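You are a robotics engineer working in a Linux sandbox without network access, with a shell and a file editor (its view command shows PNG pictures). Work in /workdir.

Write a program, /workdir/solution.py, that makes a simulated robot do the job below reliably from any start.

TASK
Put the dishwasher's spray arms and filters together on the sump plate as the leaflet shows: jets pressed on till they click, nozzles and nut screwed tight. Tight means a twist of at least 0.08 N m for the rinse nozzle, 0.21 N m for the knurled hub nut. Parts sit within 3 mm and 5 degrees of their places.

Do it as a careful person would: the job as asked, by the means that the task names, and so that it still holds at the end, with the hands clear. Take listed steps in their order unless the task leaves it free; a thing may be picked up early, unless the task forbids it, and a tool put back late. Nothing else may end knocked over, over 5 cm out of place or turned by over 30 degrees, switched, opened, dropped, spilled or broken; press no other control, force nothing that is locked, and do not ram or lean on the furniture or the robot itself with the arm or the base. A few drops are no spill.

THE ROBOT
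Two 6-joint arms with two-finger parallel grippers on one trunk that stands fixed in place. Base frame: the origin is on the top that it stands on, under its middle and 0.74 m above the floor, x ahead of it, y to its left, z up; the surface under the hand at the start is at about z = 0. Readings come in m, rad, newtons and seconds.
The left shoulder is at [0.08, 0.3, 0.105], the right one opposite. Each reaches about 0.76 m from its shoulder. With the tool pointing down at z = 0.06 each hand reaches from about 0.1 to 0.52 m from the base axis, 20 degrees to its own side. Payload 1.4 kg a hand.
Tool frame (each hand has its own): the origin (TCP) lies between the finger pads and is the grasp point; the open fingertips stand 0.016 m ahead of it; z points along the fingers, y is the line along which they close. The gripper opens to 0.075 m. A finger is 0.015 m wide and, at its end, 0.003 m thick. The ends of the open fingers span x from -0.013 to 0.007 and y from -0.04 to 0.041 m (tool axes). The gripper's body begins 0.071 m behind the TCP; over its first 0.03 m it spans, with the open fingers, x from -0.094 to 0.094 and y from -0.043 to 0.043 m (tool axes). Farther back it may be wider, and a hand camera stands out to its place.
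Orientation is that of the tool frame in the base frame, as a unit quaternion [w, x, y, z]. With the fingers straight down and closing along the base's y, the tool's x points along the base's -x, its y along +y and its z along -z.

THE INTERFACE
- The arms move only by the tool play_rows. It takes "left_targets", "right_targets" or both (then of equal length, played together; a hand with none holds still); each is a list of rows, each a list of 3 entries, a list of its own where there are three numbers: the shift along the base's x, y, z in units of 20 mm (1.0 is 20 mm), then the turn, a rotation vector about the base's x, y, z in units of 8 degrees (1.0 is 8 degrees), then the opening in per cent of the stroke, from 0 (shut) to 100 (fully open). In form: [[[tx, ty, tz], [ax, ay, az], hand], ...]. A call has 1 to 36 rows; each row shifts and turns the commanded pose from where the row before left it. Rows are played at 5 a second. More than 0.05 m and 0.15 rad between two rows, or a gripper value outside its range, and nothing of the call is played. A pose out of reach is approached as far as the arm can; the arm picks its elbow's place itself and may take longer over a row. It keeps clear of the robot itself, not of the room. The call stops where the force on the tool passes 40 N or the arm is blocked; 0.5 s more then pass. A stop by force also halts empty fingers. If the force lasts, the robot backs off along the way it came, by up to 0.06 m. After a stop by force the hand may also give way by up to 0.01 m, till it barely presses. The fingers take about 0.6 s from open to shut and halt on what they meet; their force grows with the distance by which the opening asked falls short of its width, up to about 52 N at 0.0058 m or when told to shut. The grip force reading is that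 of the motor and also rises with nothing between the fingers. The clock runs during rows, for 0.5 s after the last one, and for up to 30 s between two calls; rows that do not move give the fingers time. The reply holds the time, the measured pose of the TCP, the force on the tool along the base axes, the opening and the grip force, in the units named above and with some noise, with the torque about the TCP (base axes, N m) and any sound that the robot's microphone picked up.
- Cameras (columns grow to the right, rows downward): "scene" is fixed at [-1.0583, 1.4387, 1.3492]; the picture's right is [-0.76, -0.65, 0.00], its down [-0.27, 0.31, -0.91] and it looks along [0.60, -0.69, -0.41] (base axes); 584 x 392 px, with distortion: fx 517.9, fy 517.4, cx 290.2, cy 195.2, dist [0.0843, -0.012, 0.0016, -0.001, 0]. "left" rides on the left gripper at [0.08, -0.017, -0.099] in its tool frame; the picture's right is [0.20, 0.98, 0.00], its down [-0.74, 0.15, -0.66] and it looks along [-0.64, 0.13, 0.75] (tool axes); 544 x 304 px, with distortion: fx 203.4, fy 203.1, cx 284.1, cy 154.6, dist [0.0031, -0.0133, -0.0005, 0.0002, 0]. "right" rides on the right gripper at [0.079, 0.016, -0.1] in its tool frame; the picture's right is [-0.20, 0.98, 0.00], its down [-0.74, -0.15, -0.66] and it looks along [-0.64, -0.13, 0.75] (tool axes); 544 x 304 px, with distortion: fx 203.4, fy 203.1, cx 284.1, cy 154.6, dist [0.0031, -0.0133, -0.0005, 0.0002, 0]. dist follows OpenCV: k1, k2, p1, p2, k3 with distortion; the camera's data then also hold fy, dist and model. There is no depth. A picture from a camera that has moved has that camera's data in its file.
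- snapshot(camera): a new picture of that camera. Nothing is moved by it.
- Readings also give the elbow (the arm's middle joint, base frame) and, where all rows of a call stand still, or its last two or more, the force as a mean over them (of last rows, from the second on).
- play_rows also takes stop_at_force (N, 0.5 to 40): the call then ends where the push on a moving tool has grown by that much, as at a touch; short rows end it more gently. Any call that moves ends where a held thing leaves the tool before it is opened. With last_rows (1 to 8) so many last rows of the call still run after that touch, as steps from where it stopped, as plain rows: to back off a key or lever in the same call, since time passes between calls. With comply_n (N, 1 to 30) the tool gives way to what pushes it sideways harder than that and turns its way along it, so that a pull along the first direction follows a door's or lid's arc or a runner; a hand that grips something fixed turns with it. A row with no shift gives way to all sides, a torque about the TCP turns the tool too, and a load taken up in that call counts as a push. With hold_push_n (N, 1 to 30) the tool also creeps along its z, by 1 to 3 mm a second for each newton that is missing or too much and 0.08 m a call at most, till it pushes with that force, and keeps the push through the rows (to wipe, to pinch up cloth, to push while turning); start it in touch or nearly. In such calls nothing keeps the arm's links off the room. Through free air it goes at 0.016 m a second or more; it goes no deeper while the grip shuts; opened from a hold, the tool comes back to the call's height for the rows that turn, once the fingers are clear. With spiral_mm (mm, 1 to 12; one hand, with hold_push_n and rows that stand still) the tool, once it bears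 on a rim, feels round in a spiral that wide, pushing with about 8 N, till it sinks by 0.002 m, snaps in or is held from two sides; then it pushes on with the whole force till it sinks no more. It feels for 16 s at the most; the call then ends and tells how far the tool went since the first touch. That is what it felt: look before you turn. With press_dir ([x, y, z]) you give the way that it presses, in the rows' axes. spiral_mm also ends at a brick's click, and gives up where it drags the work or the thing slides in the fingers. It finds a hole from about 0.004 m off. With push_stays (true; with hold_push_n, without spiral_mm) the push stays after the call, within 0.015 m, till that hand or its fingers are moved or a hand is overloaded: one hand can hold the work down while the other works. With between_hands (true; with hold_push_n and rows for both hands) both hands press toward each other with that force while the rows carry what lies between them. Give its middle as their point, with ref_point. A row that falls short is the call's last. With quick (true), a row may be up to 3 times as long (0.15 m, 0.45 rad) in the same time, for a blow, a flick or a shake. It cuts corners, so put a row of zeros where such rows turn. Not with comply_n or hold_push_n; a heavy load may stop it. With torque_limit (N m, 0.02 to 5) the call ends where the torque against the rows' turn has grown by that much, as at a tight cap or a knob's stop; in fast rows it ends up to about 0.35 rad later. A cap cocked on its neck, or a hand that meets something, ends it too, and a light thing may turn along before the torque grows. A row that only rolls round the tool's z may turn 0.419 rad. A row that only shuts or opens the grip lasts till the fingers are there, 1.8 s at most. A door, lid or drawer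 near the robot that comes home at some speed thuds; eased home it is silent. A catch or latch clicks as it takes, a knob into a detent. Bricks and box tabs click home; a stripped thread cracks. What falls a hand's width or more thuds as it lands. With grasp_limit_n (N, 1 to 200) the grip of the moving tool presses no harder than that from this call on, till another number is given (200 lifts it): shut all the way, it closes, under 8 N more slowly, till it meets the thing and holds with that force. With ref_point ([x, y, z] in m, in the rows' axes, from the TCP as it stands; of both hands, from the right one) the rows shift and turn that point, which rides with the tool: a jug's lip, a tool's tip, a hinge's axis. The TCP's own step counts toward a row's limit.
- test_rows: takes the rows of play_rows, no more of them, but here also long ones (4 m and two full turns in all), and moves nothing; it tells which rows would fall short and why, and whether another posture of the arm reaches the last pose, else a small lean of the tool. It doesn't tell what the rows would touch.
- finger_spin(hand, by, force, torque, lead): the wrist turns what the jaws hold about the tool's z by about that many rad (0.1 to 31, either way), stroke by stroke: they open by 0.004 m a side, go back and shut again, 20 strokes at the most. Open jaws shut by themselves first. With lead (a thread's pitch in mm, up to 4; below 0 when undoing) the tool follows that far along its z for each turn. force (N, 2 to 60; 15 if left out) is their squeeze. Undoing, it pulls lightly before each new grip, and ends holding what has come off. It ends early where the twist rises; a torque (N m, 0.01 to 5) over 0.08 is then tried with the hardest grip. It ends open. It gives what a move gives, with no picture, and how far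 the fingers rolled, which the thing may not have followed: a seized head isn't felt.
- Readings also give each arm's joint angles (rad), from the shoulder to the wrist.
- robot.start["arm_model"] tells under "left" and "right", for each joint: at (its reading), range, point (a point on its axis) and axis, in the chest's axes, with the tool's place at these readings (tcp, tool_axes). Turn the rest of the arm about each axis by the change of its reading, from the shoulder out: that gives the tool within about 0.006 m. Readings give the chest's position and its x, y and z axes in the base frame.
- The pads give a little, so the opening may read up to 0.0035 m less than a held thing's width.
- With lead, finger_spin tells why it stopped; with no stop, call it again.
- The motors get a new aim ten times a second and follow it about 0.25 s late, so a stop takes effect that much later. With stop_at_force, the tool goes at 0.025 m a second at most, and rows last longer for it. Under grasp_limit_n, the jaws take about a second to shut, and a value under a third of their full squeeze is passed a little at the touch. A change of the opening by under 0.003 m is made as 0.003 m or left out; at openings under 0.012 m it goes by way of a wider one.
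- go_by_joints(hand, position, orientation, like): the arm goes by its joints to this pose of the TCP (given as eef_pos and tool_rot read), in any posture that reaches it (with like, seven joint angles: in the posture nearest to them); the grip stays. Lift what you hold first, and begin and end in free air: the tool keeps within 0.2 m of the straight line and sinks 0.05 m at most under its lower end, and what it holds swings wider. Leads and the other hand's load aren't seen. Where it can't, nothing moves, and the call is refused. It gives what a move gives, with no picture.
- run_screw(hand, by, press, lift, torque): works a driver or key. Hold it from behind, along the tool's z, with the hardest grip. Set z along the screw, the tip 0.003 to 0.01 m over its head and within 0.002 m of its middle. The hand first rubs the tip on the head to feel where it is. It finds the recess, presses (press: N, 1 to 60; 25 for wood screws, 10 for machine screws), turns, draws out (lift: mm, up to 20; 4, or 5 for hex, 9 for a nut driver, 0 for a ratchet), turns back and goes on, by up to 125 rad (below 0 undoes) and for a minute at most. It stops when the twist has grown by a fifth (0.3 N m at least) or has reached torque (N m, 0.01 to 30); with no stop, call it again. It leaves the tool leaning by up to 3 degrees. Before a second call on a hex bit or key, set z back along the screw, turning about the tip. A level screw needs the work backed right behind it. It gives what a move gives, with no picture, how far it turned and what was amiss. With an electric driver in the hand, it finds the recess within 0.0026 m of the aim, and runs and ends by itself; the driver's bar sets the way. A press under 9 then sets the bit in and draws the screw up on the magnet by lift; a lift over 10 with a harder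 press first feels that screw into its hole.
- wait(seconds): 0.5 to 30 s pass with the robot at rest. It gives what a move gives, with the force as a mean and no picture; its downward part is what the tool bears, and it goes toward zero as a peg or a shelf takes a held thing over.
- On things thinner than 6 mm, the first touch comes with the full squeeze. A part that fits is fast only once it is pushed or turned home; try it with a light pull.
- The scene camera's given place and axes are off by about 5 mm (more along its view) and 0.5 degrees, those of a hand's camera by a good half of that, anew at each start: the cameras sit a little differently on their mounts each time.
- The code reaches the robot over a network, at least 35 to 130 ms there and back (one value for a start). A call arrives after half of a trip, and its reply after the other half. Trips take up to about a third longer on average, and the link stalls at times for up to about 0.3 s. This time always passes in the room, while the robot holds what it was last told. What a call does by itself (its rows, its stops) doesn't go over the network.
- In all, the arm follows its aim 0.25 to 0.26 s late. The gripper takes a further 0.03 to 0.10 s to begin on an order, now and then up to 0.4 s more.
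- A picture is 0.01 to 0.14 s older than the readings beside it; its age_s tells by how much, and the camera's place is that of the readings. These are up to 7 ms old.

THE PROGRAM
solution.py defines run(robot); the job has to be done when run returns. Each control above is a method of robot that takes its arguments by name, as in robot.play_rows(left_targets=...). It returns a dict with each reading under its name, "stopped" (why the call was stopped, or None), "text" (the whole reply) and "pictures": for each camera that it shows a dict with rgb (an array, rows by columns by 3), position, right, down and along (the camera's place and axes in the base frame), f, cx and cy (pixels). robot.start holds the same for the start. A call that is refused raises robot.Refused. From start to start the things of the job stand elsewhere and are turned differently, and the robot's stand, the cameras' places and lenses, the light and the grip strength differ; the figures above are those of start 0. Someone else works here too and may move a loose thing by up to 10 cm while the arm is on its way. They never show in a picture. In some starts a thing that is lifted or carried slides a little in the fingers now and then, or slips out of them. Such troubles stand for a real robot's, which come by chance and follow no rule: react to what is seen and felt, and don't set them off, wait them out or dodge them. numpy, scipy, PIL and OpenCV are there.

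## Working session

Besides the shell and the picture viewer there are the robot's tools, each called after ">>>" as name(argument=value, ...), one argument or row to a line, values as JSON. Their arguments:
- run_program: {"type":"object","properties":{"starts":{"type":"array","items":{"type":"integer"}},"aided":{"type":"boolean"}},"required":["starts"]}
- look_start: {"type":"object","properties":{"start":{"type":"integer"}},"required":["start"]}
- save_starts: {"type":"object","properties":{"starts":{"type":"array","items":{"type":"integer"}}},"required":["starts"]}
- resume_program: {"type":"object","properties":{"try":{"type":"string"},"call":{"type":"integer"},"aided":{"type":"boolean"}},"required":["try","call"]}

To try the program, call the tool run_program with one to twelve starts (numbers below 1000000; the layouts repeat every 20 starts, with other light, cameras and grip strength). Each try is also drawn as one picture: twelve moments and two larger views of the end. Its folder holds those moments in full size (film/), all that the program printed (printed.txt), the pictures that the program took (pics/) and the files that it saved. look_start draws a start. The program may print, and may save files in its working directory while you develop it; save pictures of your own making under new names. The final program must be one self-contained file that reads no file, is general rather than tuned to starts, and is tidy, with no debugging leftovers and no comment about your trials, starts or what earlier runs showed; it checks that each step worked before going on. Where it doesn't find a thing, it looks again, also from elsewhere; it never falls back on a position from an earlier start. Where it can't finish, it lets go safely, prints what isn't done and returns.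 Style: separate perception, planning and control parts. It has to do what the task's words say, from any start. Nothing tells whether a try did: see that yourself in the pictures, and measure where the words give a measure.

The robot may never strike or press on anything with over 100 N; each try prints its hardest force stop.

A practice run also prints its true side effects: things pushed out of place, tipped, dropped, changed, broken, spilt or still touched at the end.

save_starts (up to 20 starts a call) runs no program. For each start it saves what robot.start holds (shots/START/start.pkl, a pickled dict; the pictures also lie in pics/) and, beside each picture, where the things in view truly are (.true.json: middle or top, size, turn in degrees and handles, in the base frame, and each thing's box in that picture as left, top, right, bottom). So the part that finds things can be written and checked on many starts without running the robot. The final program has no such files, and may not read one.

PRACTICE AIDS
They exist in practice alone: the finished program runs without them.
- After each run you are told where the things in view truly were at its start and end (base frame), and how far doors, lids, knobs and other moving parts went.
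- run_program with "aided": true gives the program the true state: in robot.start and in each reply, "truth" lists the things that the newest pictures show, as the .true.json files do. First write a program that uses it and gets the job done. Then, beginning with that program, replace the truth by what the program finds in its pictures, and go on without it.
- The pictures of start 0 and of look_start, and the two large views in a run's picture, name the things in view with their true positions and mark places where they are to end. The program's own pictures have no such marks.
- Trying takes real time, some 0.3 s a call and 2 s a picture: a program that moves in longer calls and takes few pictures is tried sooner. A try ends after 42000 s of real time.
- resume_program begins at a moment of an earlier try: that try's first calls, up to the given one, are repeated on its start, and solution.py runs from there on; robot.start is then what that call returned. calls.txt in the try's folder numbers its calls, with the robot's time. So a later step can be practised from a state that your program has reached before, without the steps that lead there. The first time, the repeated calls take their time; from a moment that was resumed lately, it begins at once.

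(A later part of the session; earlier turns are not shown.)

```bash
cd /workdir; cat src/90_job*
```

```text
# ======================================================================== the job: the leaflet's steps

def leaflet(plate, wash_arm, rinse_arm):
    """The seats, in the order of the leaflet's steps.

    Jets and nozzles come in an order that leaves the hand room to lean and keeps the light rinse arm balanced.
    """
    def on_spindle(shape, z, yaw=0., **more):
        ledges = [top - z for top in (SPINDLE_TOP, SPINDLE_STEP) if top > z]
        return Seat(shape, plate, upright(0, 0, z, yaw), ledges, **more)

    wash, rinse = on_spindle(WASH_ARM, 64, 90 * DEG), on_spindle(RINSE_ARM, 106, 35 * DEG)
    inner, outer = NOZZLE_STUDS
    return [*(Seat(CUP, plate, upright(*place, 8), [12]) for place in SEATS),
            Seat(PIPE, plate, upright(*SOCKET, 8), [18]),
            on_spindle(BUSH, 52, low=8),
            wash,
            *(Seat(JET, wash_arm, upright(side * x, 0, 17.6), [7.7], rest=1, low=1.5, carrier=wash)
              for side in (1, -1) for x in JET_STUDS[::-1]),
            on_spindle(SLEEVE, 82),
            rinse,
            *(Seat(NOZZLE, rinse_arm, upright(x, 0, 13.7), [7.7], rest=2, low=1.5, carrier=rinse)
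              for x in (-inner, outer, -outer, inner)),
            on_spindle(COLLAR, 121),
            on_spindle(NUT, 129, rest=8, low=3)]


class Job:
    """Works through the leaflet, and repeats whatever fails its check."""

    TRIES = 10
    TRUE = 1 * DEG  # how nearly a spray arm should point the right way
    PLAY = 2.8      # how far loose fingers move before the part between them follows

    def __init__(self, robot):
        self.station = Station(robot)
        self.scene, self.planner = self.station.scene, self.station.planner
        self.plate, wash_arm, rinse_arm = (Thing(self.scene, shape) for shape in (PLATE, WASH_ARM, RINSE_ARM))
        self.seats, self.plans_tried = leaflet(self.plate, wash_arm, rinse_arm), []
        self.parts = [{WASH_ARM: wash_arm, RINSE_ARM: rinse_arm}.get(seat.shape) or Thing(self.scene, seat.shape)
                      for seat in self.seats]
        self.spray_seats = self.station.spray_seats = [seat for seat in self.seats if seat.shape in SPRAY_ARMS]

    def persist(self, step, seat):
        """Tries a step until it works; before each new try, what has gone missing is found again."""
        self.plans_tried = []
        for tries_left in reversed(range(self.TRIES)):
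            try:
                self.find_missing(seat.shape)
                return step(seat)
            except Trouble as trouble:
                if not tries_left:
                    raise
                print('Trying again, because %s.' % trouble)
                if isinstance(trouble, Moved):
                    side = 'left' if self.plate.place[1] > 0 else 'right'
                    self.station.find_base(self.station.use(side), self.plate, self.plate.place, 130)

    def find_missing(self, needed):
        """Looks for each part that is no longer where it was; for one of the needed shape, until it is found.

        A part that is missed again may have been mistaken for something else, so it is sought more strictly.
        """
        for part in (part for part in self.parts if part not in self.scene.things):
            for seat in self.seats:
                if seat.part is part:
                    seat.clear()
            first, *later = part.missed_at
            if not later:
                self.station.search([part], [first])
            if part.shape is needed and part not in self.scene.things:
                self.station.seek([part], [first, *later[-1:]])

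    def spare(self, shape):
        """The parts of this shape that are still to be fitted, and whose places are known."""
        parts = [part for part in self.scene.loose if part.shape is shape]
        if not parts:
            raise Trouble('no %s is in sight' % shape.name)
        return parts

    def choose(self, plans, purpose):
        """The best of the plans; those like one that has failed count for less."""
        if not plans:
            raise Trouble('no hand can ' + purpose)
        self.plans_tried.append(min(plans, key=lambda plan: plan.cost + sum(map(plan.resembles, self.plans_tried))))
        return self.plans_tried[-1]

    def stand_up(self, part, seat):
        """Moves a part that cannot be taken for its seat as it lies to a free spot, and finds it there."""
        plans = self.planner.pickups(part)
        if not plans:
            self.scene.lose(part)
        fitting = Fitting(self.station, self.choose(plans, 'pick up the ' + part.shape.name), seat)
        try:
            fitting.take()
            if upturned(part):
                fitting.hand_over()
        finally:
            fitting.leave()
        self.find_missing(part.shape)

    def fill(self, seat):
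        """Brings a part to the seat, unless one is on it already. A part that gives trouble is first moved."""
        if seat.part:
            return
        if seat.carrier and abs(seat.carrier.misalignment) > 15 * DEG:
            self.align(seat.carrier)
        parts = self.spare(seat.shape)
        plans = self.planner.bringings(parts, seat)
        if not plans or len(self.plans_tried) % 5 == 4:
            self.stand_up(parts[len(self.plans_tried) % len(parts)], seat)
            plans = self.planner.bringings(self.spare(seat.shape), seat)
        fitting = Fitting(self.station, self.choose(plans, 'bring the %s to its seat' % seat.shape.name), seat)
        try:
            fitting.take()
            fitting.insert()
        finally:
            fitting.leave()
        fitting.confirm()

    def fasten(self, seat):
        """Presses or screws the part on, with the hand that does it best."""
        self.fill(seat)
        if seat.fastened:
            return
        plan = self.choose(self.planner.fastenings(seat), 'fasten the %s' % seat.shape.name)
        fitting = Fitting(self.station, plan, seat)
        try:
            fitting.take()
            if seat.shape is JET:
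                fitting.press()
            else:
                print('The %s is tight at %.2f N m.' % (seat.shape.name, fitting.screw()))
        finally:
            fitting.let_go()
        fitting.confirm()

    def align(self, seat):
        """Turns a spray arm until it points as the leaflet shows, with the fingers loosely around its last part."""
        ends = [other for other in self.seats if other.carrier is seat and other.fastened]
        ends = sorted(ends, key=lambda end: -abs(end.local[0, 3]))[:2]
        for _ in range(4 + int(abs(seat.misalignment) / (20 * DEG))):
            if abs(seat.misalignment) < self.TRUE or not ends:
                return
            plans = self.planner.nudges(ends, seat.part.place, np.clip(seat.misalignment, -20 * DEG, 20 * DEG))
            if not plans:
                break
            self.nudge(seat, min(plans, key=lambda plan: plan.cost))
        if abs(seat.misalignment) > 3 * DEG:
            raise Trouble('the %s does not point the right way' % seat.shape.name)

    def nudge(self, seat, plan):
        """Turns the spray arm on this seat toward where it should point, and looks at the result."""
        arm, grip = self.station.use(plan.side), GRIPS[plan.part.shape]

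        def around(rise=0.):
            return shifted(grip.tools(plan.part.pose(), plan.taking, plan.lean), rise * UP)

        arm.open(grip.opening)
        self.station.go(arm, around(30))
        if not self.station.shows_spray_arm(self.station.look(arm), arm, seat):
            raise Moved('the %s is not where it was' % seat.shape.name)
        try:
            arm.glide(around(20))
            self.station.look(arm)
            arm.glide(around(2))
            arm.settle(around(2), .8, 3)
            arm.open(2 * plan.part.shape.reach + 2)
            angle = np.clip(seat.misalignment, -20 * DEG, 20 * DEG)
            play = np.sign(angle) * self.PLAY / abs(plan.part.local[0, 3])
            arm.follow([turned(around(2), seat.part.place, turn * UP)
                        for turn in np.linspace(0, angle + play, int(abs(angle) / DEG) + 4)[1:]])
            self.station.level(seat, angle, 3.)
        finally:
            arm.open(grip.opening)
            arm.lift(25)
        self.station.look(arm, 2)

    def inspect(self):
        """Looks the work over from both sides. Notes how the spray arms point, and which parts are gone."""
        targets = [(side, self.plate.place + 60 * UP) for side in self.station.arms]
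        self.station.examine([seat.part for seat in self.seats if seat.part], targets, 2)
        for seat in self.seats:
            if seat.part not in self.scene.things:
                seat.clear()

    def assemble(self):
        """Fits all the parts, and goes over the work until it passes the inspection."""
        self.station.survey(self.plate, self.parts)
        for round_ in range(5):
            for seat in (seat for seat in self.seats if not seat.fastened):
                if seat.shape in (SLEEVE, COLLAR):
                    self.persist(self.align, self.spray_seats[seat.shape is COLLAR])
                self.persist(self.fill, seat)
                self.persist(self.fasten, seat)
            self.inspect()
            if all(seat.fastened for seat in self.seats):
                if all(abs(seat.misalignment) < self.TRUE * (1.2 + round_ / 2) for seat in self.spray_seats):
                    return
                for seat in self.spray_seats:
                    self.persist(self.align, seat)
        raise Trouble('the work does not stay as the leaflet shows')

    def withdraw(self):
        """Takes both hands clear of the work."""
        for arm in self.station.arms.values():
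            try:
                self.station.park(arm)
            except Trouble as trouble:
                print('A hand stays where it is, because %s.' % trouble)


def run(robot):
    """Does the job; where that proves impossible, lets go and tells what is left."""
    job = Job(robot)
    try:
        job.assemble()
        print('Everything is fitted.')
    except Trouble as trouble:
        print('Stopped, because %s.' % trouble)
        undone = [seat.shape.name for seat in job.seats if not seat.fastened]
        print('Not done: %s.' % (', '.join(undone) or 'pointing the spray arms'))
    job.withdraw()
```

```bash
cd /workdir; cat src/40_scene*
```

```text
# ======================================================================== perception: the scene

def spread(shift, turn):
    """Six standard deviations: of a shift (one number or three), and of a turn in degrees (likewise)."""
    return np.r_[np.broadcast_to(shift, 3), np.broadcast_to(turn, 3) * DEG]


class Frame:
    """A pose within a parent frame, whose six errors are part of the scene's Kalman filter."""

    def __init__(self, scene, parent, local, deviation):
        self.parent, self.local, self.index = parent, local, scene.enrol(self, deviation)

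    def own_pose(self, error):
        return self.local @ twist(error)

    def own_twists(self):
        return adjoint(self.pose())

    def absorb(self, error):
        self.local = self.own_pose(error)

    def pose(self, errors=None):
        """The pose in the base frame, or what it would be with these corrections."""
        own = self.own_pose(np.zeros(6) if errors is None else errors[self.index])
        return own if self.parent is None else self.parent.pose(errors) @ own

    def twists(self, size):
        """How each error of the scene moves this frame, as twists in the base frame."""
        result = np.zeros((6, size)) if self.parent is None else self.parent.twists(size)
        result[:, self.index] += self.own_twists()
        return result

    def rides_on(self, frame):
        return self is frame or (self.parent is not None and self.parent.rides_on(frame))

    @property
    def place(self):
        return self.pose()[:3, 3]


class Joints(Frame):
    """The tool as the joint readings place it; its errors are the readings' offsets."""

    def __init__(self, scene, parent, kinematics):
        super().__init__(scene, parent, None, np.array([.5, .7, .7, 2.2, 2.2, 2.2]) * DEG)
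        self.kinematics, self.posture, self.offsets = kinematics, kinematics.home, np.zeros(6)

    def own_pose(self, error):
        return self.kinematics.tool(self.posture + self.offsets + error)

    def own_twists(self):
        return adjoint(self.parent.pose()) @ self.kinematics.jacobian(self.posture + self.offsets, np.zeros(3))

    def absorb(self, error):
        self.offsets = self.offsets + error


class Thing(Frame):
    """A frame with a shape: the plate, a tray, a part or a hand's fingers."""

    def __init__(self, scene, shape, parent=None):
        super().__init__(scene, parent, np.eye(4), spread(.01, .01))
        self.shape = shape
        self.fit, self.seen = 1., 0.    # how well it matched the last picture, and what share of it was in view
        self.missed_at = []             # the places where it has been missed since a hand last got hold of it


class Hand:
    """Where an arm's tool and camera truly are, given its readings."""

    WANDER = spread(.8, .25)    # the error that changes from posture to posture

    def __init__(self, scene, start, side):
        self.scene, self.side, self.kinematics = scene, side, Kinematics(start, side)
        self.base = Frame(scene, None, np.eye(4), spread(15, (.5, .9, .3)))
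        self.joints = Joints(scene, self.base, self.kinematics)
        self.flange = Frame(scene, self.joints, np.eye(4), spread((1, 1, 2), .1))
        self.tool = Frame(scene, self.flange, np.eye(4), self.WANDER)
        mount = inverse(self.kinematics.home_tool) @ Picture(start['pictures'][side]).read_pose
        self.camera = Frame(scene, self.tool, pose(place=-2 * UP) @ mount, spread(2.5, .25))
        self.gap = 1000 * start[side + '_finger_gap']
        self.fingers = Thing(scene, hand_shapes(side, self.gap)[0], self.tool)
        scene.constrain(self.tool, None, spread(3, 90))

    def follow(self, posture, gap):
        """Takes in a new reading."""
        travel = length(posture - self.joints.posture)
        if travel > 3e-4:
            kept = np.exp(-(travel + .015) / .6)
            self.tool.local = twist(kept * untwist(self.tool.local))
            self.scene.loosen(self.tool, np.sqrt(1 - kept ** 2) * self.WANDER, kept)
        self.joints.posture = posture
        if abs(gap - self.gap) > .3:
            self.gap, self.fingers.shape = gap, hand_shapes(self.side, gap)[0]

    def tool_at(self, posture):
        """The tool's true pose at these readings."""
        return (self.base.local @ self.kinematics.tool(posture + self.joints.offsets)
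                @ self.flange.local @ self.tool.local)

    def posture_for(self, goal, near=None):
        """The readings at which the tool truly is at the goal, and their margin to the joints' limits."""
        goal = inverse(self.base.local) @ goal @ inverse(self.flange.local @ self.tool.local)
        posture, found = self.kinematics.solve(goal, None if near is None else near + self.joints.offsets)
        posture = posture - self.joints.offsets
        return posture, np.where(found, self.kinematics.margin(posture), -1.)


class Sight:
    """The edges of one thing that a camera should see."""

    def __init__(self, picture, camera, shape, where, screens):
        edges = shape.edges(transform(inverse(where), camera[:3, 3]))
        relative = inverse(camera) @ where
        points = transform(relative, edges[:, :3])
        pixels = picture.project(points)
        stretch = picture.project(points + .1 * edges[:, 3:] @ relative[:3, :3].T) - pixels
        visible = ~shape.hides(*self.rays(camera, where, transform(where, edges[:, :3])))
        whole = max(visible.sum(), 1)
        visible &= picture.contains(pixels) & (length(points[:, :2]) < 1.6 * points[:, 2]) & (length(stretch) > .01)
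        for other, there in screens:
            if visible.any():
                eye, rays = self.rays(camera, there, transform(where, edges[visible, :3]))
                if length(np.cross(rays / length(rays)[:, None], eye)).min() < np.hypot(other.reach, other.height):
                    visible[visible] = ~other.hides(eye, rays, skin=-1. if other.name == 'hand' else 0.)
        self.share = visible.sum() / whole
        self.own_points, self.points = edges[visible, :3], points[visible]
        self.normals = stretch[visible, ::-1] * [1, -1] / length(stretch[visible])[:, None]
        self.weights = np.minimum(length(stretch[visible]) * 10 / 3, 1)

    @staticmethod
    def rays(camera, where, points):
        eye = transform(inverse(where), camera[:3, 3])
        return eye, transform(inverse(where), points) - eye

    def gradients(self, picture, points):
        """How far a twist of the thing, in the camera's frame, moves each edge along its normal."""
        motions = (picture.project(points + .01 * np.eye(3)[:, None]) - picture.project(points)) / .01
        slopes = np.einsum('kni,ni->nk', motions, self.normals)
        return np.c_[slopes, np.cross(points, slopes)]

    def match(self, picture, points):
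        return self.weights @ picture.support(picture.project(points), self.normals, 0) / max(self.weights.sum(), 4)


def best_shift(picture, points, normals, weights, twists, scales, random):
    """Searches a normal distribution for the motion of the points that best lays them on the picture's edges.

    One standard deviation of each unknown gives each point a twist, and moves it by about `scales` pixels.
    """
    moves = (twists[:, :3] + np.cross(twists[:, 3:], points[:, :, None], axis=1)).transpose(2, 0, 1)

    def scores(trials, level):
        pixels = picture.project(points + np.tensordot(trials, moves, 1))
        return picture.support(pixels, normals, level) @ weights - (trials ** 2).sum(-1) / 4

    effort = np.clip(np.log(np.prod(np.maximum(scales, 1))) / 5, .25, 1.5)
    trials = 1.3 * random.standard_normal((int(1500 * effort), len(scales)))
    trials = trials[np.argsort(-scores(trials, 1 + int(length(scales) > 12)))]
    for step, level, keep in ((3, 1, 48), (2, 1, 36), (1.4, 1, 24), (1.4, 1, 16), (1, 0, 12), (.7, 0, 6), (.5, 0, 4)):
        trials = trials[:int(np.ceil(keep * effort)), None]
        tries = random.standard_normal((len(trials), int(100 / keep ** .5), len(scales)))
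        tries *= np.minimum(step / scales, .6) * (random.random(tries.shape) < 2.5 / len(scales))
        trials = np.concatenate([trials, trials + tries], axis=1)
        score = scores(trials, level)
        trials = trials[np.arange(len(trials)), score.argmax(1)][np.argsort(-score.max(1))]
    return trials[0]


class Scene:
    """A Kalman filter over the poses of all things and the errors of both arms."""

    def __init__(self, start):
        self.frames, self.things, self.covariance = [], [], np.zeros((0, 0))
        self.fixtures = [(TRUNK, np.eye(4))]    # shapes and poses of what is only to be kept clear of
        self.random = np.random.default_rng(0)
        self.hands = {side: Hand(self, start, side) for side in ('left', 'right')}

    @property
    def size(self):
        return len(self.covariance)

    def remember(self):
        """The present state, for `recall` to return to."""
        return self.covariance.copy(), list(self.things), [(frame, dict(vars(frame))) for frame in self.frames]

    def recall(self, memory):
        covariance, things, states = memory
        self.covariance, self.things, self.frames = covariance.copy(), list(things), [frame for frame, _ in states]
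        for frame, state in states:
            vars(frame).update(state)

    def enrol(self, frame, deviation):
        index = slice(self.size, self.size + 6)
        self.covariance = np.pad(self.covariance, (0, 6))
        self.covariance[index, index] = np.diag(deviation ** 2)
        self.frames.append(frame)
        return index

    def stand(self, thing, where, deviation, seen_from):
        """Takes a thing to stand here, as it was seen from a frame whose own place is less certain."""
        self.put(thing, None, where, deviation * [0, 0, 1, 1, 1, 0] + spread((40, 40, 0), (0, 0, 20)))
        self.constrain(thing, seen_from, deviation + spread((0, 0, 99), (99, 99, 0)))
        if thing not in self.things:
            self.things.append(thing)

    @property
    def loose(self):
        """The parts that are neither held nor on a seat."""
        return [thing for thing in self.things if thing.parent is None and thing.shape not in FLOORS]

    def lose(self, thing):
        """The thing is not where it was thought to be."""
        thing.missed_at = thing.missed_at + [thing.place]
        self.reparent(thing, None)
        self.things.remove(thing)

    def loosen(self, frame, deviation, kept=1., axes=np.eye(4)):
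        """Makes a frame's pose less certain, as when it may have moved along and about these axes of its own."""
        self.covariance[frame.index] *= kept
        self.covariance[:, frame.index] *= kept
        self.covariance[frame.index, frame.index] += (adjoint(axes) * deviation) @ (adjoint(axes) * deviation).T

    def relative_twists(self, frame, reference):
        twists = frame.twists(self.size) - (0 if reference is None else reference.twists(self.size))
        return adjoint(inverse(frame.pose())) @ twists

    def constrain(self, frame, reference, deviation, miss=np.zeros(6)):
        """Takes in that a frame's pose relative to another is off by `miss`, give or take the deviation."""
        rows = self.relative_twists(frame, reference)
        gain = self.covariance @ rows.T @ np.linalg.inv(rows @ self.covariance @ rows.T + np.diag(deviation ** 2))
        self.covariance = self.covariance - gain @ rows @ self.covariance
        self._correct(gain @ miss)

    def reparent(self, thing, parent):
        """From now on the thing moves with another frame."""
        change = np.eye(self.size)
        change[thing.index] = self.relative_twists(thing, parent)
        self.covariance = change @ self.covariance @ change.T
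        thing.local = thing.pose() if parent is None else inverse(parent.pose()) @ thing.pose()
        thing.parent = parent

    def put(self, thing, parent, local, deviation):
        """Forgets where the thing was, and takes it to be here."""
        thing.parent, thing.local = parent, local
        self.loosen(thing, deviation, kept=0.)

    def _correct(self, errors):
        for frame in self.frames:
            frame.absorb(errors[frame.index])

    def floor(self, points):
        """The points, set down on the table, a tray or the plate."""
        result = np.asarray(points) * [1., 1, 0]
        for thing in self.things:
            if thing.shape in FLOORS:
                inside = np.abs(transform(inverse(thing.pose()), result)) < thing.shape.box[1]
                result[..., 2] += FLOORS[thing.shape] * inside[..., :2].all(-1)
        return result

    def _sights(self, picture, hand, things, errors):
        camera = hand.camera.pose(errors)
        screens = {thing: (thing.shape, thing.pose(errors))
                   for thing in self.things + [hand.fingers for hand in self.hands.values()]}
        sights = {}
        for thing in things:
            others = [screen for other, screen in screens.items() if other is not thing and other.shape is not TRAY]
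            sight = Sight(picture, camera, *screens[thing], others)
            if sight.weights.sum() > 3:
                sights[thing] = sight
        return sights

    def _align(self, picture, sights, twists):
        """Coarse corrections, sought along the few directions in which the picture may differ most."""
        values, vectors = np.linalg.eigh(self.covariance)
        root = vectors * np.sqrt(values.clip(0))
        effect = np.zeros((self.size, self.size))
        for thing, sight in sights.items():
            rows = sight.gradients(picture, sight.points) * np.sqrt(sight.weights / sight.weights.sum())[:, None]
            effect += (twists[thing] @ root).T @ (rows.T @ rows) @ twists[thing] @ root
        values, vectors = np.linalg.eigh(effect / np.sqrt(max(len(sights), 1)))
        large = np.flatnonzero(values > .12)[-10:]
        if values[-1] < .4:
            return np.zeros(self.size)
        modes, scales = root @ vectors[:, large], np.sqrt(values[large])
        samples = []
        for thing, sight in sights.items():
            every = slice(0, None, 1 + len(sight.points) // (900 // (len(sights) + 5)))
            weights = sight.weights[every] * 4 * np.sqrt(sight.weights.sum()) / sight.weights[every].sum()
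            samples.append((sight.points[every], sight.normals[every], weights,
                            np.repeat([twists[thing] @ modes], len(weights), axis=0)))
        return modes @ best_shift(picture, *map(np.concatenate, zip(*samples)), scales, self.random)

    def _refine(self, picture, hand, sights, twists, errors):
        """Fine corrections, their covariance, and how well each thing then matches."""
        for reach in (3, 2.5, 2, 2, 1.5, 1.5):
            information, pull, fits = np.zeros((self.size, self.size)), np.zeros(self.size), {}
            camera = inverse(hand.camera.pose(errors))
            for thing, sight in sights.items():
                points = transform(camera @ thing.pose(errors), sight.own_points)
                offsets, strength = picture.nearest_edges(picture.project(points), sight.normals, reach)
                weights = sight.weights * np.minimum(strength / 10, 1) ** 2 / (1 + (3 * offsets / reach) ** 2) ** 2
                fits[thing] = sight.match(picture, points)
                trust = np.clip(fits[thing] / .15 - .7, 0 if reach < 2.5 else .5, 1)
                weights *= trust * min(1, 2 / np.sqrt(weights.sum() + 1e-9)) / .3 ** 2
                rows = sight.gradients(picture, points)
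                information += twists[thing].T @ (rows.T @ (rows * weights[:, None])) @ twists[thing]
                pull += twists[thing].T @ (rows.T @ (weights * offsets))
            covariance = np.linalg.solve(np.eye(self.size) + self.covariance @ information, self.covariance)
            errors = covariance @ (pull + information @ errors)
        return errors, (covariance + covariance.T) / 2, fits

    def observe(self, picture, hand, attempts=1):
        """Fits the things to a picture from this hand, and notes on each how well it matched."""
        things = self.things + [hand.fingers]
        expected = self._sights(picture, hand, things, None)
        to_camera, camera_twists = adjoint(inverse(hand.camera.pose())), hand.camera.twists(self.size)
        twists = {thing: to_camera @ (thing.twists(self.size) - camera_twists) for thing in things}
        results = []
        for _ in range(attempts):
            errors = self._align(picture, expected, twists)
            sights = self._sights(picture, hand, things, errors) if errors.any() else expected
            errors, covariance, fits = self._refine(picture, hand, sights, twists, errors)
            merit = sum(fit * np.sqrt(sights[thing].weights.sum()) for thing, fit in fits.items())
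            results.append((merit, errors, covariance, fits, sights))
        _, errors, self.covariance, fits, sights = max(results, key=lambda result: result[0])
        self._correct(errors)
        for thing in things:
            thing.fit, thing.seen = (fits[thing], sights[thing].share) if thing in sights else (thing.fit, 0.)

    def reconsider(self, picture, hand, thing, deviation, axes=np.eye(4)):
        """Takes a thing to have moved within the deviation, if it then matches the picture clearly better."""
        before, fit = self.remember(), thing.fit
        self.loosen(thing, deviation, axes=axes)
        self.observe(picture, hand, attempts=3)
        if thing.fit < max(fit + .07, .22):
            self.recall(before)
```

```bash
cd /workdir; sed -n 1,120p src/60_planner*; cat tmp/ed1.py; cat tmp/stub.py; cat tmp/mont.py
```

```text
# ======================================================================== planning

PAD = np.array([1., 0., 8.])    # where the pads hold a part, in the tool frame


def tool_pose(point, heading, lean):
    """The tool with its pads at the point, closing level, and leaning toward the heading. Takes arrays too."""
    heading, lean = np.broadcast_arrays(heading, lean)
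    turn = Rotation.from_euler('ZY', np.stack([heading, np.pi - lean], -1).reshape(-1, 2)).as_matrix()
    result = np.zeros((*heading.shape, 4, 4))
    result[..., :3, :3], result[..., 3, 3] = turn.reshape(*heading.shape, 3, 3), 1
    result[..., :3, 3] = point - result[..., :3, :3] @ PAD
    return result


def heading_of(tool):
    return np.arctan2(-tool[..., 0, 1], tool[..., 1, 1])


def lean_of(tool):
    return np.arctan2(-tool[..., 2, 0], -tool[..., 2, 2])


def shifted(poses, shift):
    result = np.array(poses)
    result[..., :3, 3] += shift
    return result


def upturned(part):
    """Whether it is a spray arm that lies on its studs."""
    return part.shape in SPRAY_ARMS and tilt_of(part.pose()) > 120 * DEG


class Grip:
    """How a kind of part is held: its width, how high the fingertips end, and how its flats repeat."""

    def __init__(self, width, tips, period=0.):
        self.width, self.tips, self.period, self.opening = width, tips, period, width + 13
        self.gaps = width - 3, width + 2.5                      # between which the fingers should shut on it
        self.upset = spread(1.5, (0, 0, 3 * bool(period)))      # how far that may move it
        self.centring, self.slack = .1, 3                       # how well that centres it; how far off the pads may be

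    def tools(self, where, heading, lean):
        """The tool's poses on a part that has this pose."""
        height = self.tips + (FINGERTIP - PAD[2]) * np.cos(lean) + (7 - PAD[0]) * np.abs(np.sin(lean))
        return where @ tool_pose(np.multiply.outer(height, UP), heading - yaw_of(where), lean)

    def headings(self, where):
        return yaw_of(where) + np.arange(0, 2 * np.pi - 1e-6, self.period or 15 * DEG)

    def depth(self, shape):
        """How far the fingers reach down beside the part."""
        return shape.height - self.tips

    def centre(self, pad):
        """The point of the part that ends up midway between the pads, if these are at this point of it."""
        return pad * UP

    def rolls(self, part, tool):
        """How far the part may roll about its x axis as the fingers shut."""
        return [0.]


class BodyGrip(Grip):
    """A grip across a part however it lies, a little above a point in it."""

    def __init__(self, part, point, heading, rise):
        tool = tool_pose(transform(part.pose(), point), heading, 0)
        points = transform(inverse(tool) @ part.pose(), part.shape.points)
        super().__init__(np.ptp(points[np.abs(points[:, 0]) < 12, 1]), None)
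        self.point, self.rise = np.array(point), rise
        self.gaps = .55 * self.width, self.width + 6
        self.upset = spread(1.5, (3, 1.5, 1.5)) if part.shape in SPRAY_ARMS else spread(2, 5)
        self.centring, self.slack = .6, max(3, part.shape.reach / 15)

    def tools(self, where, heading, lean):
        return tool_pose(transform(where, self.point) + self.rise * UP, heading, lean)

    def depth(self, shape):
        return min(self.width / 2 + 8, 25)

    def centre(self, pad):
        return self.point

    def rolls(self, part, tool):
        """A spray arm may stay on its edges, or roll until the pads lie on any two of its faces."""
        _, y, z = tool[:3, 1] @ part.pose()[:3, :3]
        return [0., *wrap(np.arctan2(z, y) + np.arange(4 * (part.shape in SPRAY_ARMS)) * np.pi / 2)]


GRIPS = {CUP: Grip(15.2, 31), PIPE: Grip(23.2, 74), BUSH: Grip(31.8, 3), WASH_ARM: Grip(39.6, 3, np.pi),
         JET: Grip(15.8, 4.5), SLEEVE: Grip(25.2, 9), RINSE_ARM: Grip(29, 2.5, np.pi),
         NOZZLE: Grip(16.9, 4, np.pi / 3), COLLAR: Grip(27.6, 1.5), NUT: Grip(31, 4)}


class Thread:
    """How a part is screwed on. The twists are in newton metres beyond the joints' friction."""

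    START = 40 * DEG    # the turn with which it takes hold

    def __init__(self, turns, push, snug, tight, step):
        self.turn, self.push, self.snug, self.tight, self.step = turns * 2 * np.pi, push, snug, tight, step


THREADS = {NOZZLE: Thread(3, push=1, snug=.12, tight=.18, step=2 * DEG),
           NUT: Thread(6, push=3, snug=.18, tight=.34, step=1.5 * DEG)}


class Seat:
    """Where a part belongs: a pose on another thing.

    On its way down the part can catch at the heights of the `ledges`, and it stays at `rest` until it is fastened.
    The hand takes it down to `low`. A seat on a spray arm has that arm's own seat as its `carrier`.
    """

    def __init__(self, shape, on, local, ledges, rest=0., low=-3., carrier=None):
        self.shape, self.on, self.local, self.carrier = shape, on, local, carrier
import re
def sub(f,a,b,n=1):
    p='/workdir/src/'+f; s=open(p).read()
    assert s.count(a)>=1,(f,a)
    assert n==0 or s.count(a)==n,(f,a,s.count(a))
    open(p,'w').write(s.replace(a,b))
def between(f,a,b,new):
    p='/workdir/src/'+f; s=open(p).read(); i=s.index(a); j=s.index(b,i) if b else len(s)
    open(p,'w').write(s[:i]+new+s[j:])
import sys; sys.path.insert(0,'/workdir/dev')
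from wrap import harness
def run(robot): harness(robot)
import sys,cv2,glob,numpy as np
run=sys.argv[1]; ims=[]
for n in sys.argv[3:]:
    f=glob.glob('/workdir/runs/%s/pics/%03d_[lr]*.png'%(run,int(n)))
    im=cv2.imread(f[0])[::-1,::-1].copy() if f else np.zeros((304,544,3),'u1')
    cv2.putText(im,n,(5,20),0,.7,(0,0,255),2); ims.append(im)
c=int(sys.argv[2])
while len(ims)%c: ims.append(ims[0]*0)
cv2.imwrite('/workdir/tmp/g.png',np.vstack([np.hstack(ims[i:i+c]) for i in range(0,len(ims),c)]))
```

```bash
cd /workdir; cat dev/wrap.py; cat tmp/i3.py; cat tmp/i2.py; ls runs | tail -20; df -h . | tail -1
```

```text
"""dev harness: runs sol.run with tracing"""
import sys; sys.path.insert(0,'/workdir/dev')
import dbg
from dbg import *
import sol, traceback, os
def harness(robot,resume=None,body=None,fresh=None):
    rec=Rec(robot); out=open('trace.txt','w'); looks=[]; t0=time.process_time()
    call=lambda: rec.first+len(rec.log)-1
    def now():
        for n,k,r in rec.log[::-1]:
            if 't' in r: return r['t']
    def say(*a): print('[%d %.0fs]'%(call(),now()),*a,file=out,flush=True)
    dbg.say=say
    def truth(thing):
        for n,k,r in rec.log[:-8:-1]:
            T=[t for t in r.get('truth',[]) if t['name']==thing.shape.name]
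            if T:
                t=min(T,key=lambda t:length(np.array(t['centre'][:2])*1e3-thing.place[:2]))
                return '(true %s z%s yaw %s tilt %s)'%(np.array(t['centre'][:2])*1e3,np.array(t['foot_top_z'])*1e3,t['yaw'],t['tilt'])
        return ''
    def patch(cls,name,after=None,before=None):
        f0=getattr(cls,name)
        def f(self,*a,**k):
            if before: before(self,*a,**k)
            try: r=f0(self,*a,**k)
            except Trouble as e:
                if not getattr(e,'said',0) and not isinstance(e,Snug): say('  TROUBLE in',name,':',e); e.said=1
                raise
            if after: after(self,r,*a,**k)
            return r
        setattr(cls,name,f)
    def note(sc,r,pic,hand,*a,**k):
        if looks and looks[-1][0]==call(): looks.pop()
        looks.append((call(),hand.side,hand.camera.pose(),hand.tool.pose(),hand.gap,[(t.shape.name,t.pose(),t.fit,t.seen) for t in sc.things]))
    patch(Scene,'observe',note)
    st={}
    def rb(sc,pic,hand,thing,*a,**k): st['r']=(thing.pose(),thing.fit)
    def ra(sc,r,pic,hand,thing,*a,**k):
        note(sc,r,pic,hand)
        if thing.fit!=st['r'][1]: say('  reconsidered',thing.shape.name,'%.2f->%.2f'%(st['r'][1],thing.fit),untwist(inverse(st['r'][0])@thing.pose())*[1,1,1,57,57,57])
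    patch(Scene,'reconsider',ra,rb)
    def heard(l,r,*a,**k):
        s=[x[:150] for x in sounds(l.reply) if x and 'torque grew' not in x and 'stops so far' not in x.lower()]
        if s: say('  robot:',s)
    patch(Link,'play',heard)
    F=lambda f:'fit %.2f/%.2f on %.2f/%.2f'%(f.part.fit,f.part.seen,f.seat.on.fit,f.seat.on.seen)
    rel=lambda f:untwist(inverse(f.seat.pose())@f.part.pose())*[1,1,1,57,57,57]
    patch(Station,'find_base',lambda s,r,arm,thing,*a,**k:say('base',arm.side,thing.shape.name,thing.place,'%.2f'%thing.fit))
    patch(sol,'identify',lambda sc,r,views,things,fallen,least:say('identify',len(views),'views:',' '.join('%s(%d,%d)'%(t.shape.name.split()[-1][:3],*t.place[:2])+fallen*(' middle %s tilt %.0f rating %s %s'%(transform(t.pose(),t.shape.height/2*UP).round(),tilt_of(t.pose())/DEG,st.get('rating'),truth(t))) if t in sc.things else t.shape.name+' MISSING '+truth(t) for t in things)),
          lambda sc,views,things,fallen,least:fallen and dbg._P(open('views_%d.pkl'%call(),'wb')).dump((sc,views,things,[r.get('truth',[]) for n,k,r in rec.log[-8:]])))
    patch(sol,'studs_evidence',lambda s,r,*a:say('  studs %.2f'%r))
    patch(Fitting,'hand_over',lambda f,r:say(' handed over to',f.arm.side,'gap %.1f fit %.2f'%(f.arm.hand.gap,f.part.fit),f.part.place.round(),truth(f.part)))
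    patch(Find,'enter',lambda f,r,*a:st.update(rating='%.2f%s'%(f.rating,'F'*f.fallen)))
    patch(Fitting,'set_down',lambda f,r:f.held and f.part is not f.seat.part and say(' set down at',f.part.place.round(),'tilt %.0f lean %.0f'%(tilt_of(f.part.pose())/DEG,tilt_of(f.arm.tool)/DEG),truth(f.part)))
    patch(Fitting,'__init__',lambda f,r,*a:say(' plan',f.plan.side,'cost %.1f lean %.0f take %.0f fit %.0f swing %.0f'%(f.plan.cost,f.plan.lean/DEG,wrap(f.plan.taking)/DEG,wrap(f.plan.fitting or 0)/DEG,f.plan.swing/DEG),'from',f.part.place.round()))
    patch(Fitting,'_check_part',lambda f,r:st.setdefault('c',[]).append('%.2f/%.2f'%(f.part.fit,f.part.seen)))
    patch(Fitting,'_look_at_grip',lambda f,r,v:(note(f.scene,r,None,v.hand),say('  grip seen by',v.side,'gap %.1f roll %.0f tilt %.0f fit %.2f/%.2f'%(f.arm.hand.gap,r/DEG,tilt_of(f.part.pose())/DEG,f.part.fit,f.part.seen),truth(f.part)) if isinstance(f.grip,BodyGrip) else st.setdefault('c',[]).append('grip')))
    def sb(s,pic,arm,seat): st['sp']=(seat.part.fit,seat.part.seen,seat.misalignment)
    def sa(s,r,pic,arm,seat):
        note(s.scene,r,pic,arm.hand)
        if st['sp'][0]<.33 or st['sp'][1]<.1: say('  spray scan',r,'%.2f/%.2f %.1f -> %.2f/%.2f %.1f'%(*st['sp'][:2],st['sp'][2]/DEG,seat.part.fit,seat.part.seen,seat.misalignment/DEG),truth(seat.part))
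    patch(Station,'shows_spray_arm',sa,sb)
    patch(Fitting,'take',lambda f,r:say(' took',st.pop('c',0),'gap %.1f'%f.arm.hand.gap,'fit %.2f'%f.part.fit,'in hand',transform(inverse(f.arm.tool),f.part.place)))
    patch(Fitting,'_hover',lambda f,r,rise,aim:say(' aim',np.array(aim)[:2],'at',rel(f)[:5],F(f),truth(f.part),truth(f.seat.on)))
    patch(Fitting,'_felt_rise',lambda f,r:say('  felt rise %.1f'%r,truth(f.part)))
    patch(Fitting,'_feel_round',None,lambda f,rise,aim:say('  feel round at %.1f'%rise))
    patch(Fitting,'_deepen',None,lambda f,d:say('  lowered False, deepen %.1f'%d) if sys._getframe(2).f_code.co_name=='_pass' else 0)
    patch(Fitting,'press',lambda f,r:say(' pressed',st.get('F'),truth(f.part)))
    patch(Arm,'follow',lambda a,r,goals,force=0,*x,**k:st.update(F=max(force,st.get('F',0))))
    patch(Fitting,'_stroke',lambda f,r,*a:st.setdefault('s',[]).append('%d/%.2f/%s'%(f._angle/DEG,f.arm.twist,truth(f.seat.on).split('yaw ')[-1].split('.')[0] if f.seat.carrier else '')))
    patch(Fitting,'screw',lambda f,r:say(' tight %.2f'%r,'after %.0f'%(f.seat.turned/DEG),' '.join(st.pop('s',[])),truth(f.part)))
    patch(Fitting,'confirm',lambda f,r:say(' placed',rel(f),F(f),'support',untwist(f.seat.on.local)[3:]/DEG,truth(f.part),truth(f.seat.on) if f.seat.carrier else ''))
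    for n in ('insert','let_go'): patch(Fitting,n)
    def step(job,seat,what):
        if seat.part and (what=='fill' or seat.fastened) or what=='fasten' and not seat.part: return
        st.clear(); n=save_state(job,rec) if not os.path.exists('state_%d.pkl'%call()) else call()
        say('STEP',job.seats.index(seat),seat.shape.name,what,'cpu %.0f'%(time.process_time()-t0))
    patch(Job,'fill',None,lambda j,s:step(j,s,'fill')); patch(Job,'fasten',None,lambda j,s:step(j,s,'fasten'))
    patch(Job,'nudge',lambda j,r,seat,plan:say(' nudged to %.1f'%(seat.misalignment/DEG),'fit %.2f'%seat.part.fit,truth(seat.part)),lambda j,seat,plan:say(' nudge',seat.shape.name,'%.1f'%(seat.misalignment/DEG),plan.side,'lean %.0f'%(plan.lean/DEG)))
    patch(Job,'inspect',lambda j,r:say('inspected',[round(s.misalignment/DEG,1) for s in j.spray_seats],' '.join('%.2f'%s.part.fit for s in j.seats)))
    class Stop(Exception): pass
    seek0=Station.seek
    def seek(*a,**k):
        try: return seek0(*a,**k)
        except Trouble as e: raise Stop(str(e))
    Station.seek=seek
    patch(Scene,'lose',lambda sc,r,t:sys._getframe(2).f_code.co_name=='examine' and say('  contradicted',t.shape.name,t.place.round()))
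    patch(Job,'align'); patch(Station,'go')
    try:
        if resume:
            job=load_state(*resume[:2],rec,*resume[2:]); job.station.link.robot=rec; open('first.txt','w').write(str(resume[1]))
            job.station.spray_seats=job.spray_seats
            for seat in job.seats: seat.stops=getattr(seat,'stops',[])
            for t in job.scene.frames: t.missed_at=getattr(t,'missed_at',[])
            if body: return body(job)
            Station.survey=lambda *a:None; sol.Job=lambda robot:job
        if fresh:
            start,first=fresh; rec.first=first; open('first.txt','w').write(str(first))
            now_=rec.start; rec.start=pickle.load(open('/workdir/shots/%d/start.pkl'%start,'rb'))
            job=Job(rec); feed(job.scene,now_); job.station.link.reply=now_
            for side,arm in job.station.arms.items(): arm.command=arm.kinematics.tool(arm.posture); arm.opening=min(75.,max(arm.hand.gap,1.))
            return body(job)
        sol.run(rec)
    except (Stop,Trouble) as e: say('STOP',e); print('dev stop:',e)
    except Exception: say('CRASH',traceback.format_exc()); raise
    finally:
        say('END cpu %.0f'%(time.process_time()-t0)); rec.save(); pickle.dump(looks,open('looks.pkl','wb'))
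from f1 import *
import re,os
for d in sys.argv[1:]:
    d='/workdir/runs/'+d; L=pickle.load(open(d+'/looks.pkl','rb')); log=pickle.load(open(d+'/log.pkl','rb'))
    first=int(open(d+'/first.txt').read()) if os.path.exists(d+'/first.txt') else 0
    steps=[(int(l[1:].split()[0]),int(l.split('STEP')[1].split()[0])) for l in open(d+'/trace.txt') if 'STEP' in l]
    print(d); last=None
    for c,side,cam,tool,gap,T in L:
        s=max([i for k,i in steps if k<c],default=-1); D={n:(p,f,se) for n,p,f,se in T}
        if s<0 or (s==last and (s<18 or (c%3 and gap<70))): continue
        last=s; tr={t['name']:t['yaw'] for n,k,r in log[max(c-first-6,0):c-first+1] for t in r.get('truth',[])}
        y=lambda n:yaw_of(D[n][0])/DEG
        print(c,s,side[0],'plate %.1f (%s) %.2f/%.2f'%(y('sump plate')-90,tr.get('sump plate'),*D['sump plate'][1:]),'wash %.1f (%s)'%(wrap(y('wash arm')+90,180)-90,tr.get('wash arm')),'rinse %.1f (%s)'%(wrap(y('rinse arm'),180),tr.get('rinse arm')),'pipe %.2f/%.2f'%D['overflow pipe'][1:])
import pickle,glob,re,numpy as np,os
for f in sorted(glob.glob('/workdir/runs/*/trace.txt')):
    L=[l for l in open(f) if 'inspected' in l]
    if not L: continue
    d=os.path.dirname(f); log=pickle.load(open(d+'/log.pkl','rb')); first=int(open(d+'/first.txt').read()) if os.path.exists(d+'/first.txt') else 0
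    for l in L:
        c=int(l[1:].split()[0])-first; T={}
        for n,k,r in log[max(c-10,0):c+1]:
            for t in r.get('truth',[]): T[t['name']]=t
        try: p=T['sump plate']['yaw']; w=lambda a:(a+90)%180-90; tr=(w(p-T['wash arm']['yaw']),w(p+125-T['rinse arm']['yaw']))
        except KeyError: tr=None
        print(d[14:],re.search(r'inspected (\[.*?\])',l).group(1).replace('np.float64',''),tr)
045_start27
046_start27
047_start27
048_start1
048_start13
048_start2
048_start3
048_start5
048_start8
050_start27
051_start160
051_start161
051_start162
051_start163
051_start164
053_start165
053_start166
053_start167
053_start170
053_start175
/dev/vda        252G   12G   71G  14% /
```

```bash
cd /workdir/tmp; cat ../runs/051_start160/printed.txt; ls ../runs/051_start160/pics | grep png | sed -n 30,75p | tr '\n' ' '; python3 mont.py 051_start160 3 146 149 153 156 158 167 176 180 184
```

```text
Trying again, because the bearing bush does not sit right.
The rinse nozzle is tight at 0.23 N m.
The rinse nozzle is tight at 0.30 N m.
The rinse nozzle is tight at 0.21 N m.
The rinse nozzle is tight at 0.21 N m.
The knurled hub nut is tight at 0.44 N m.
Everything is fitted.
098_left.png 1006_right.png 1009_right.png 1011_right.png 1016_right.png 1019_right.png 101_left.png 1021_right.png 1027_right.png 1033_right.png 1038_right.png 1041_right.png 1043_right.png 1046_right.png 1050_right.png 1059_right.png 1066_right.png 1072_right.png 1079_right.png 1086_right.png 1092_right.png 1100_right.png 1113_right.png 1124_right.png 1127_right.png 1129_right.png 1136_right.png 1139_right.png 113_left.png 1141_right.png 1145_right.png 1148_right.png 1150_right.png 1162_right.png 1165_right.png 1167_right.png 1170_right.png 1173_right.png 1175_right.png 1187_right.png 118_right.png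 1190_right.png 1192_right.png 1198_right.png 1202_right.png 1208_right.png 
```

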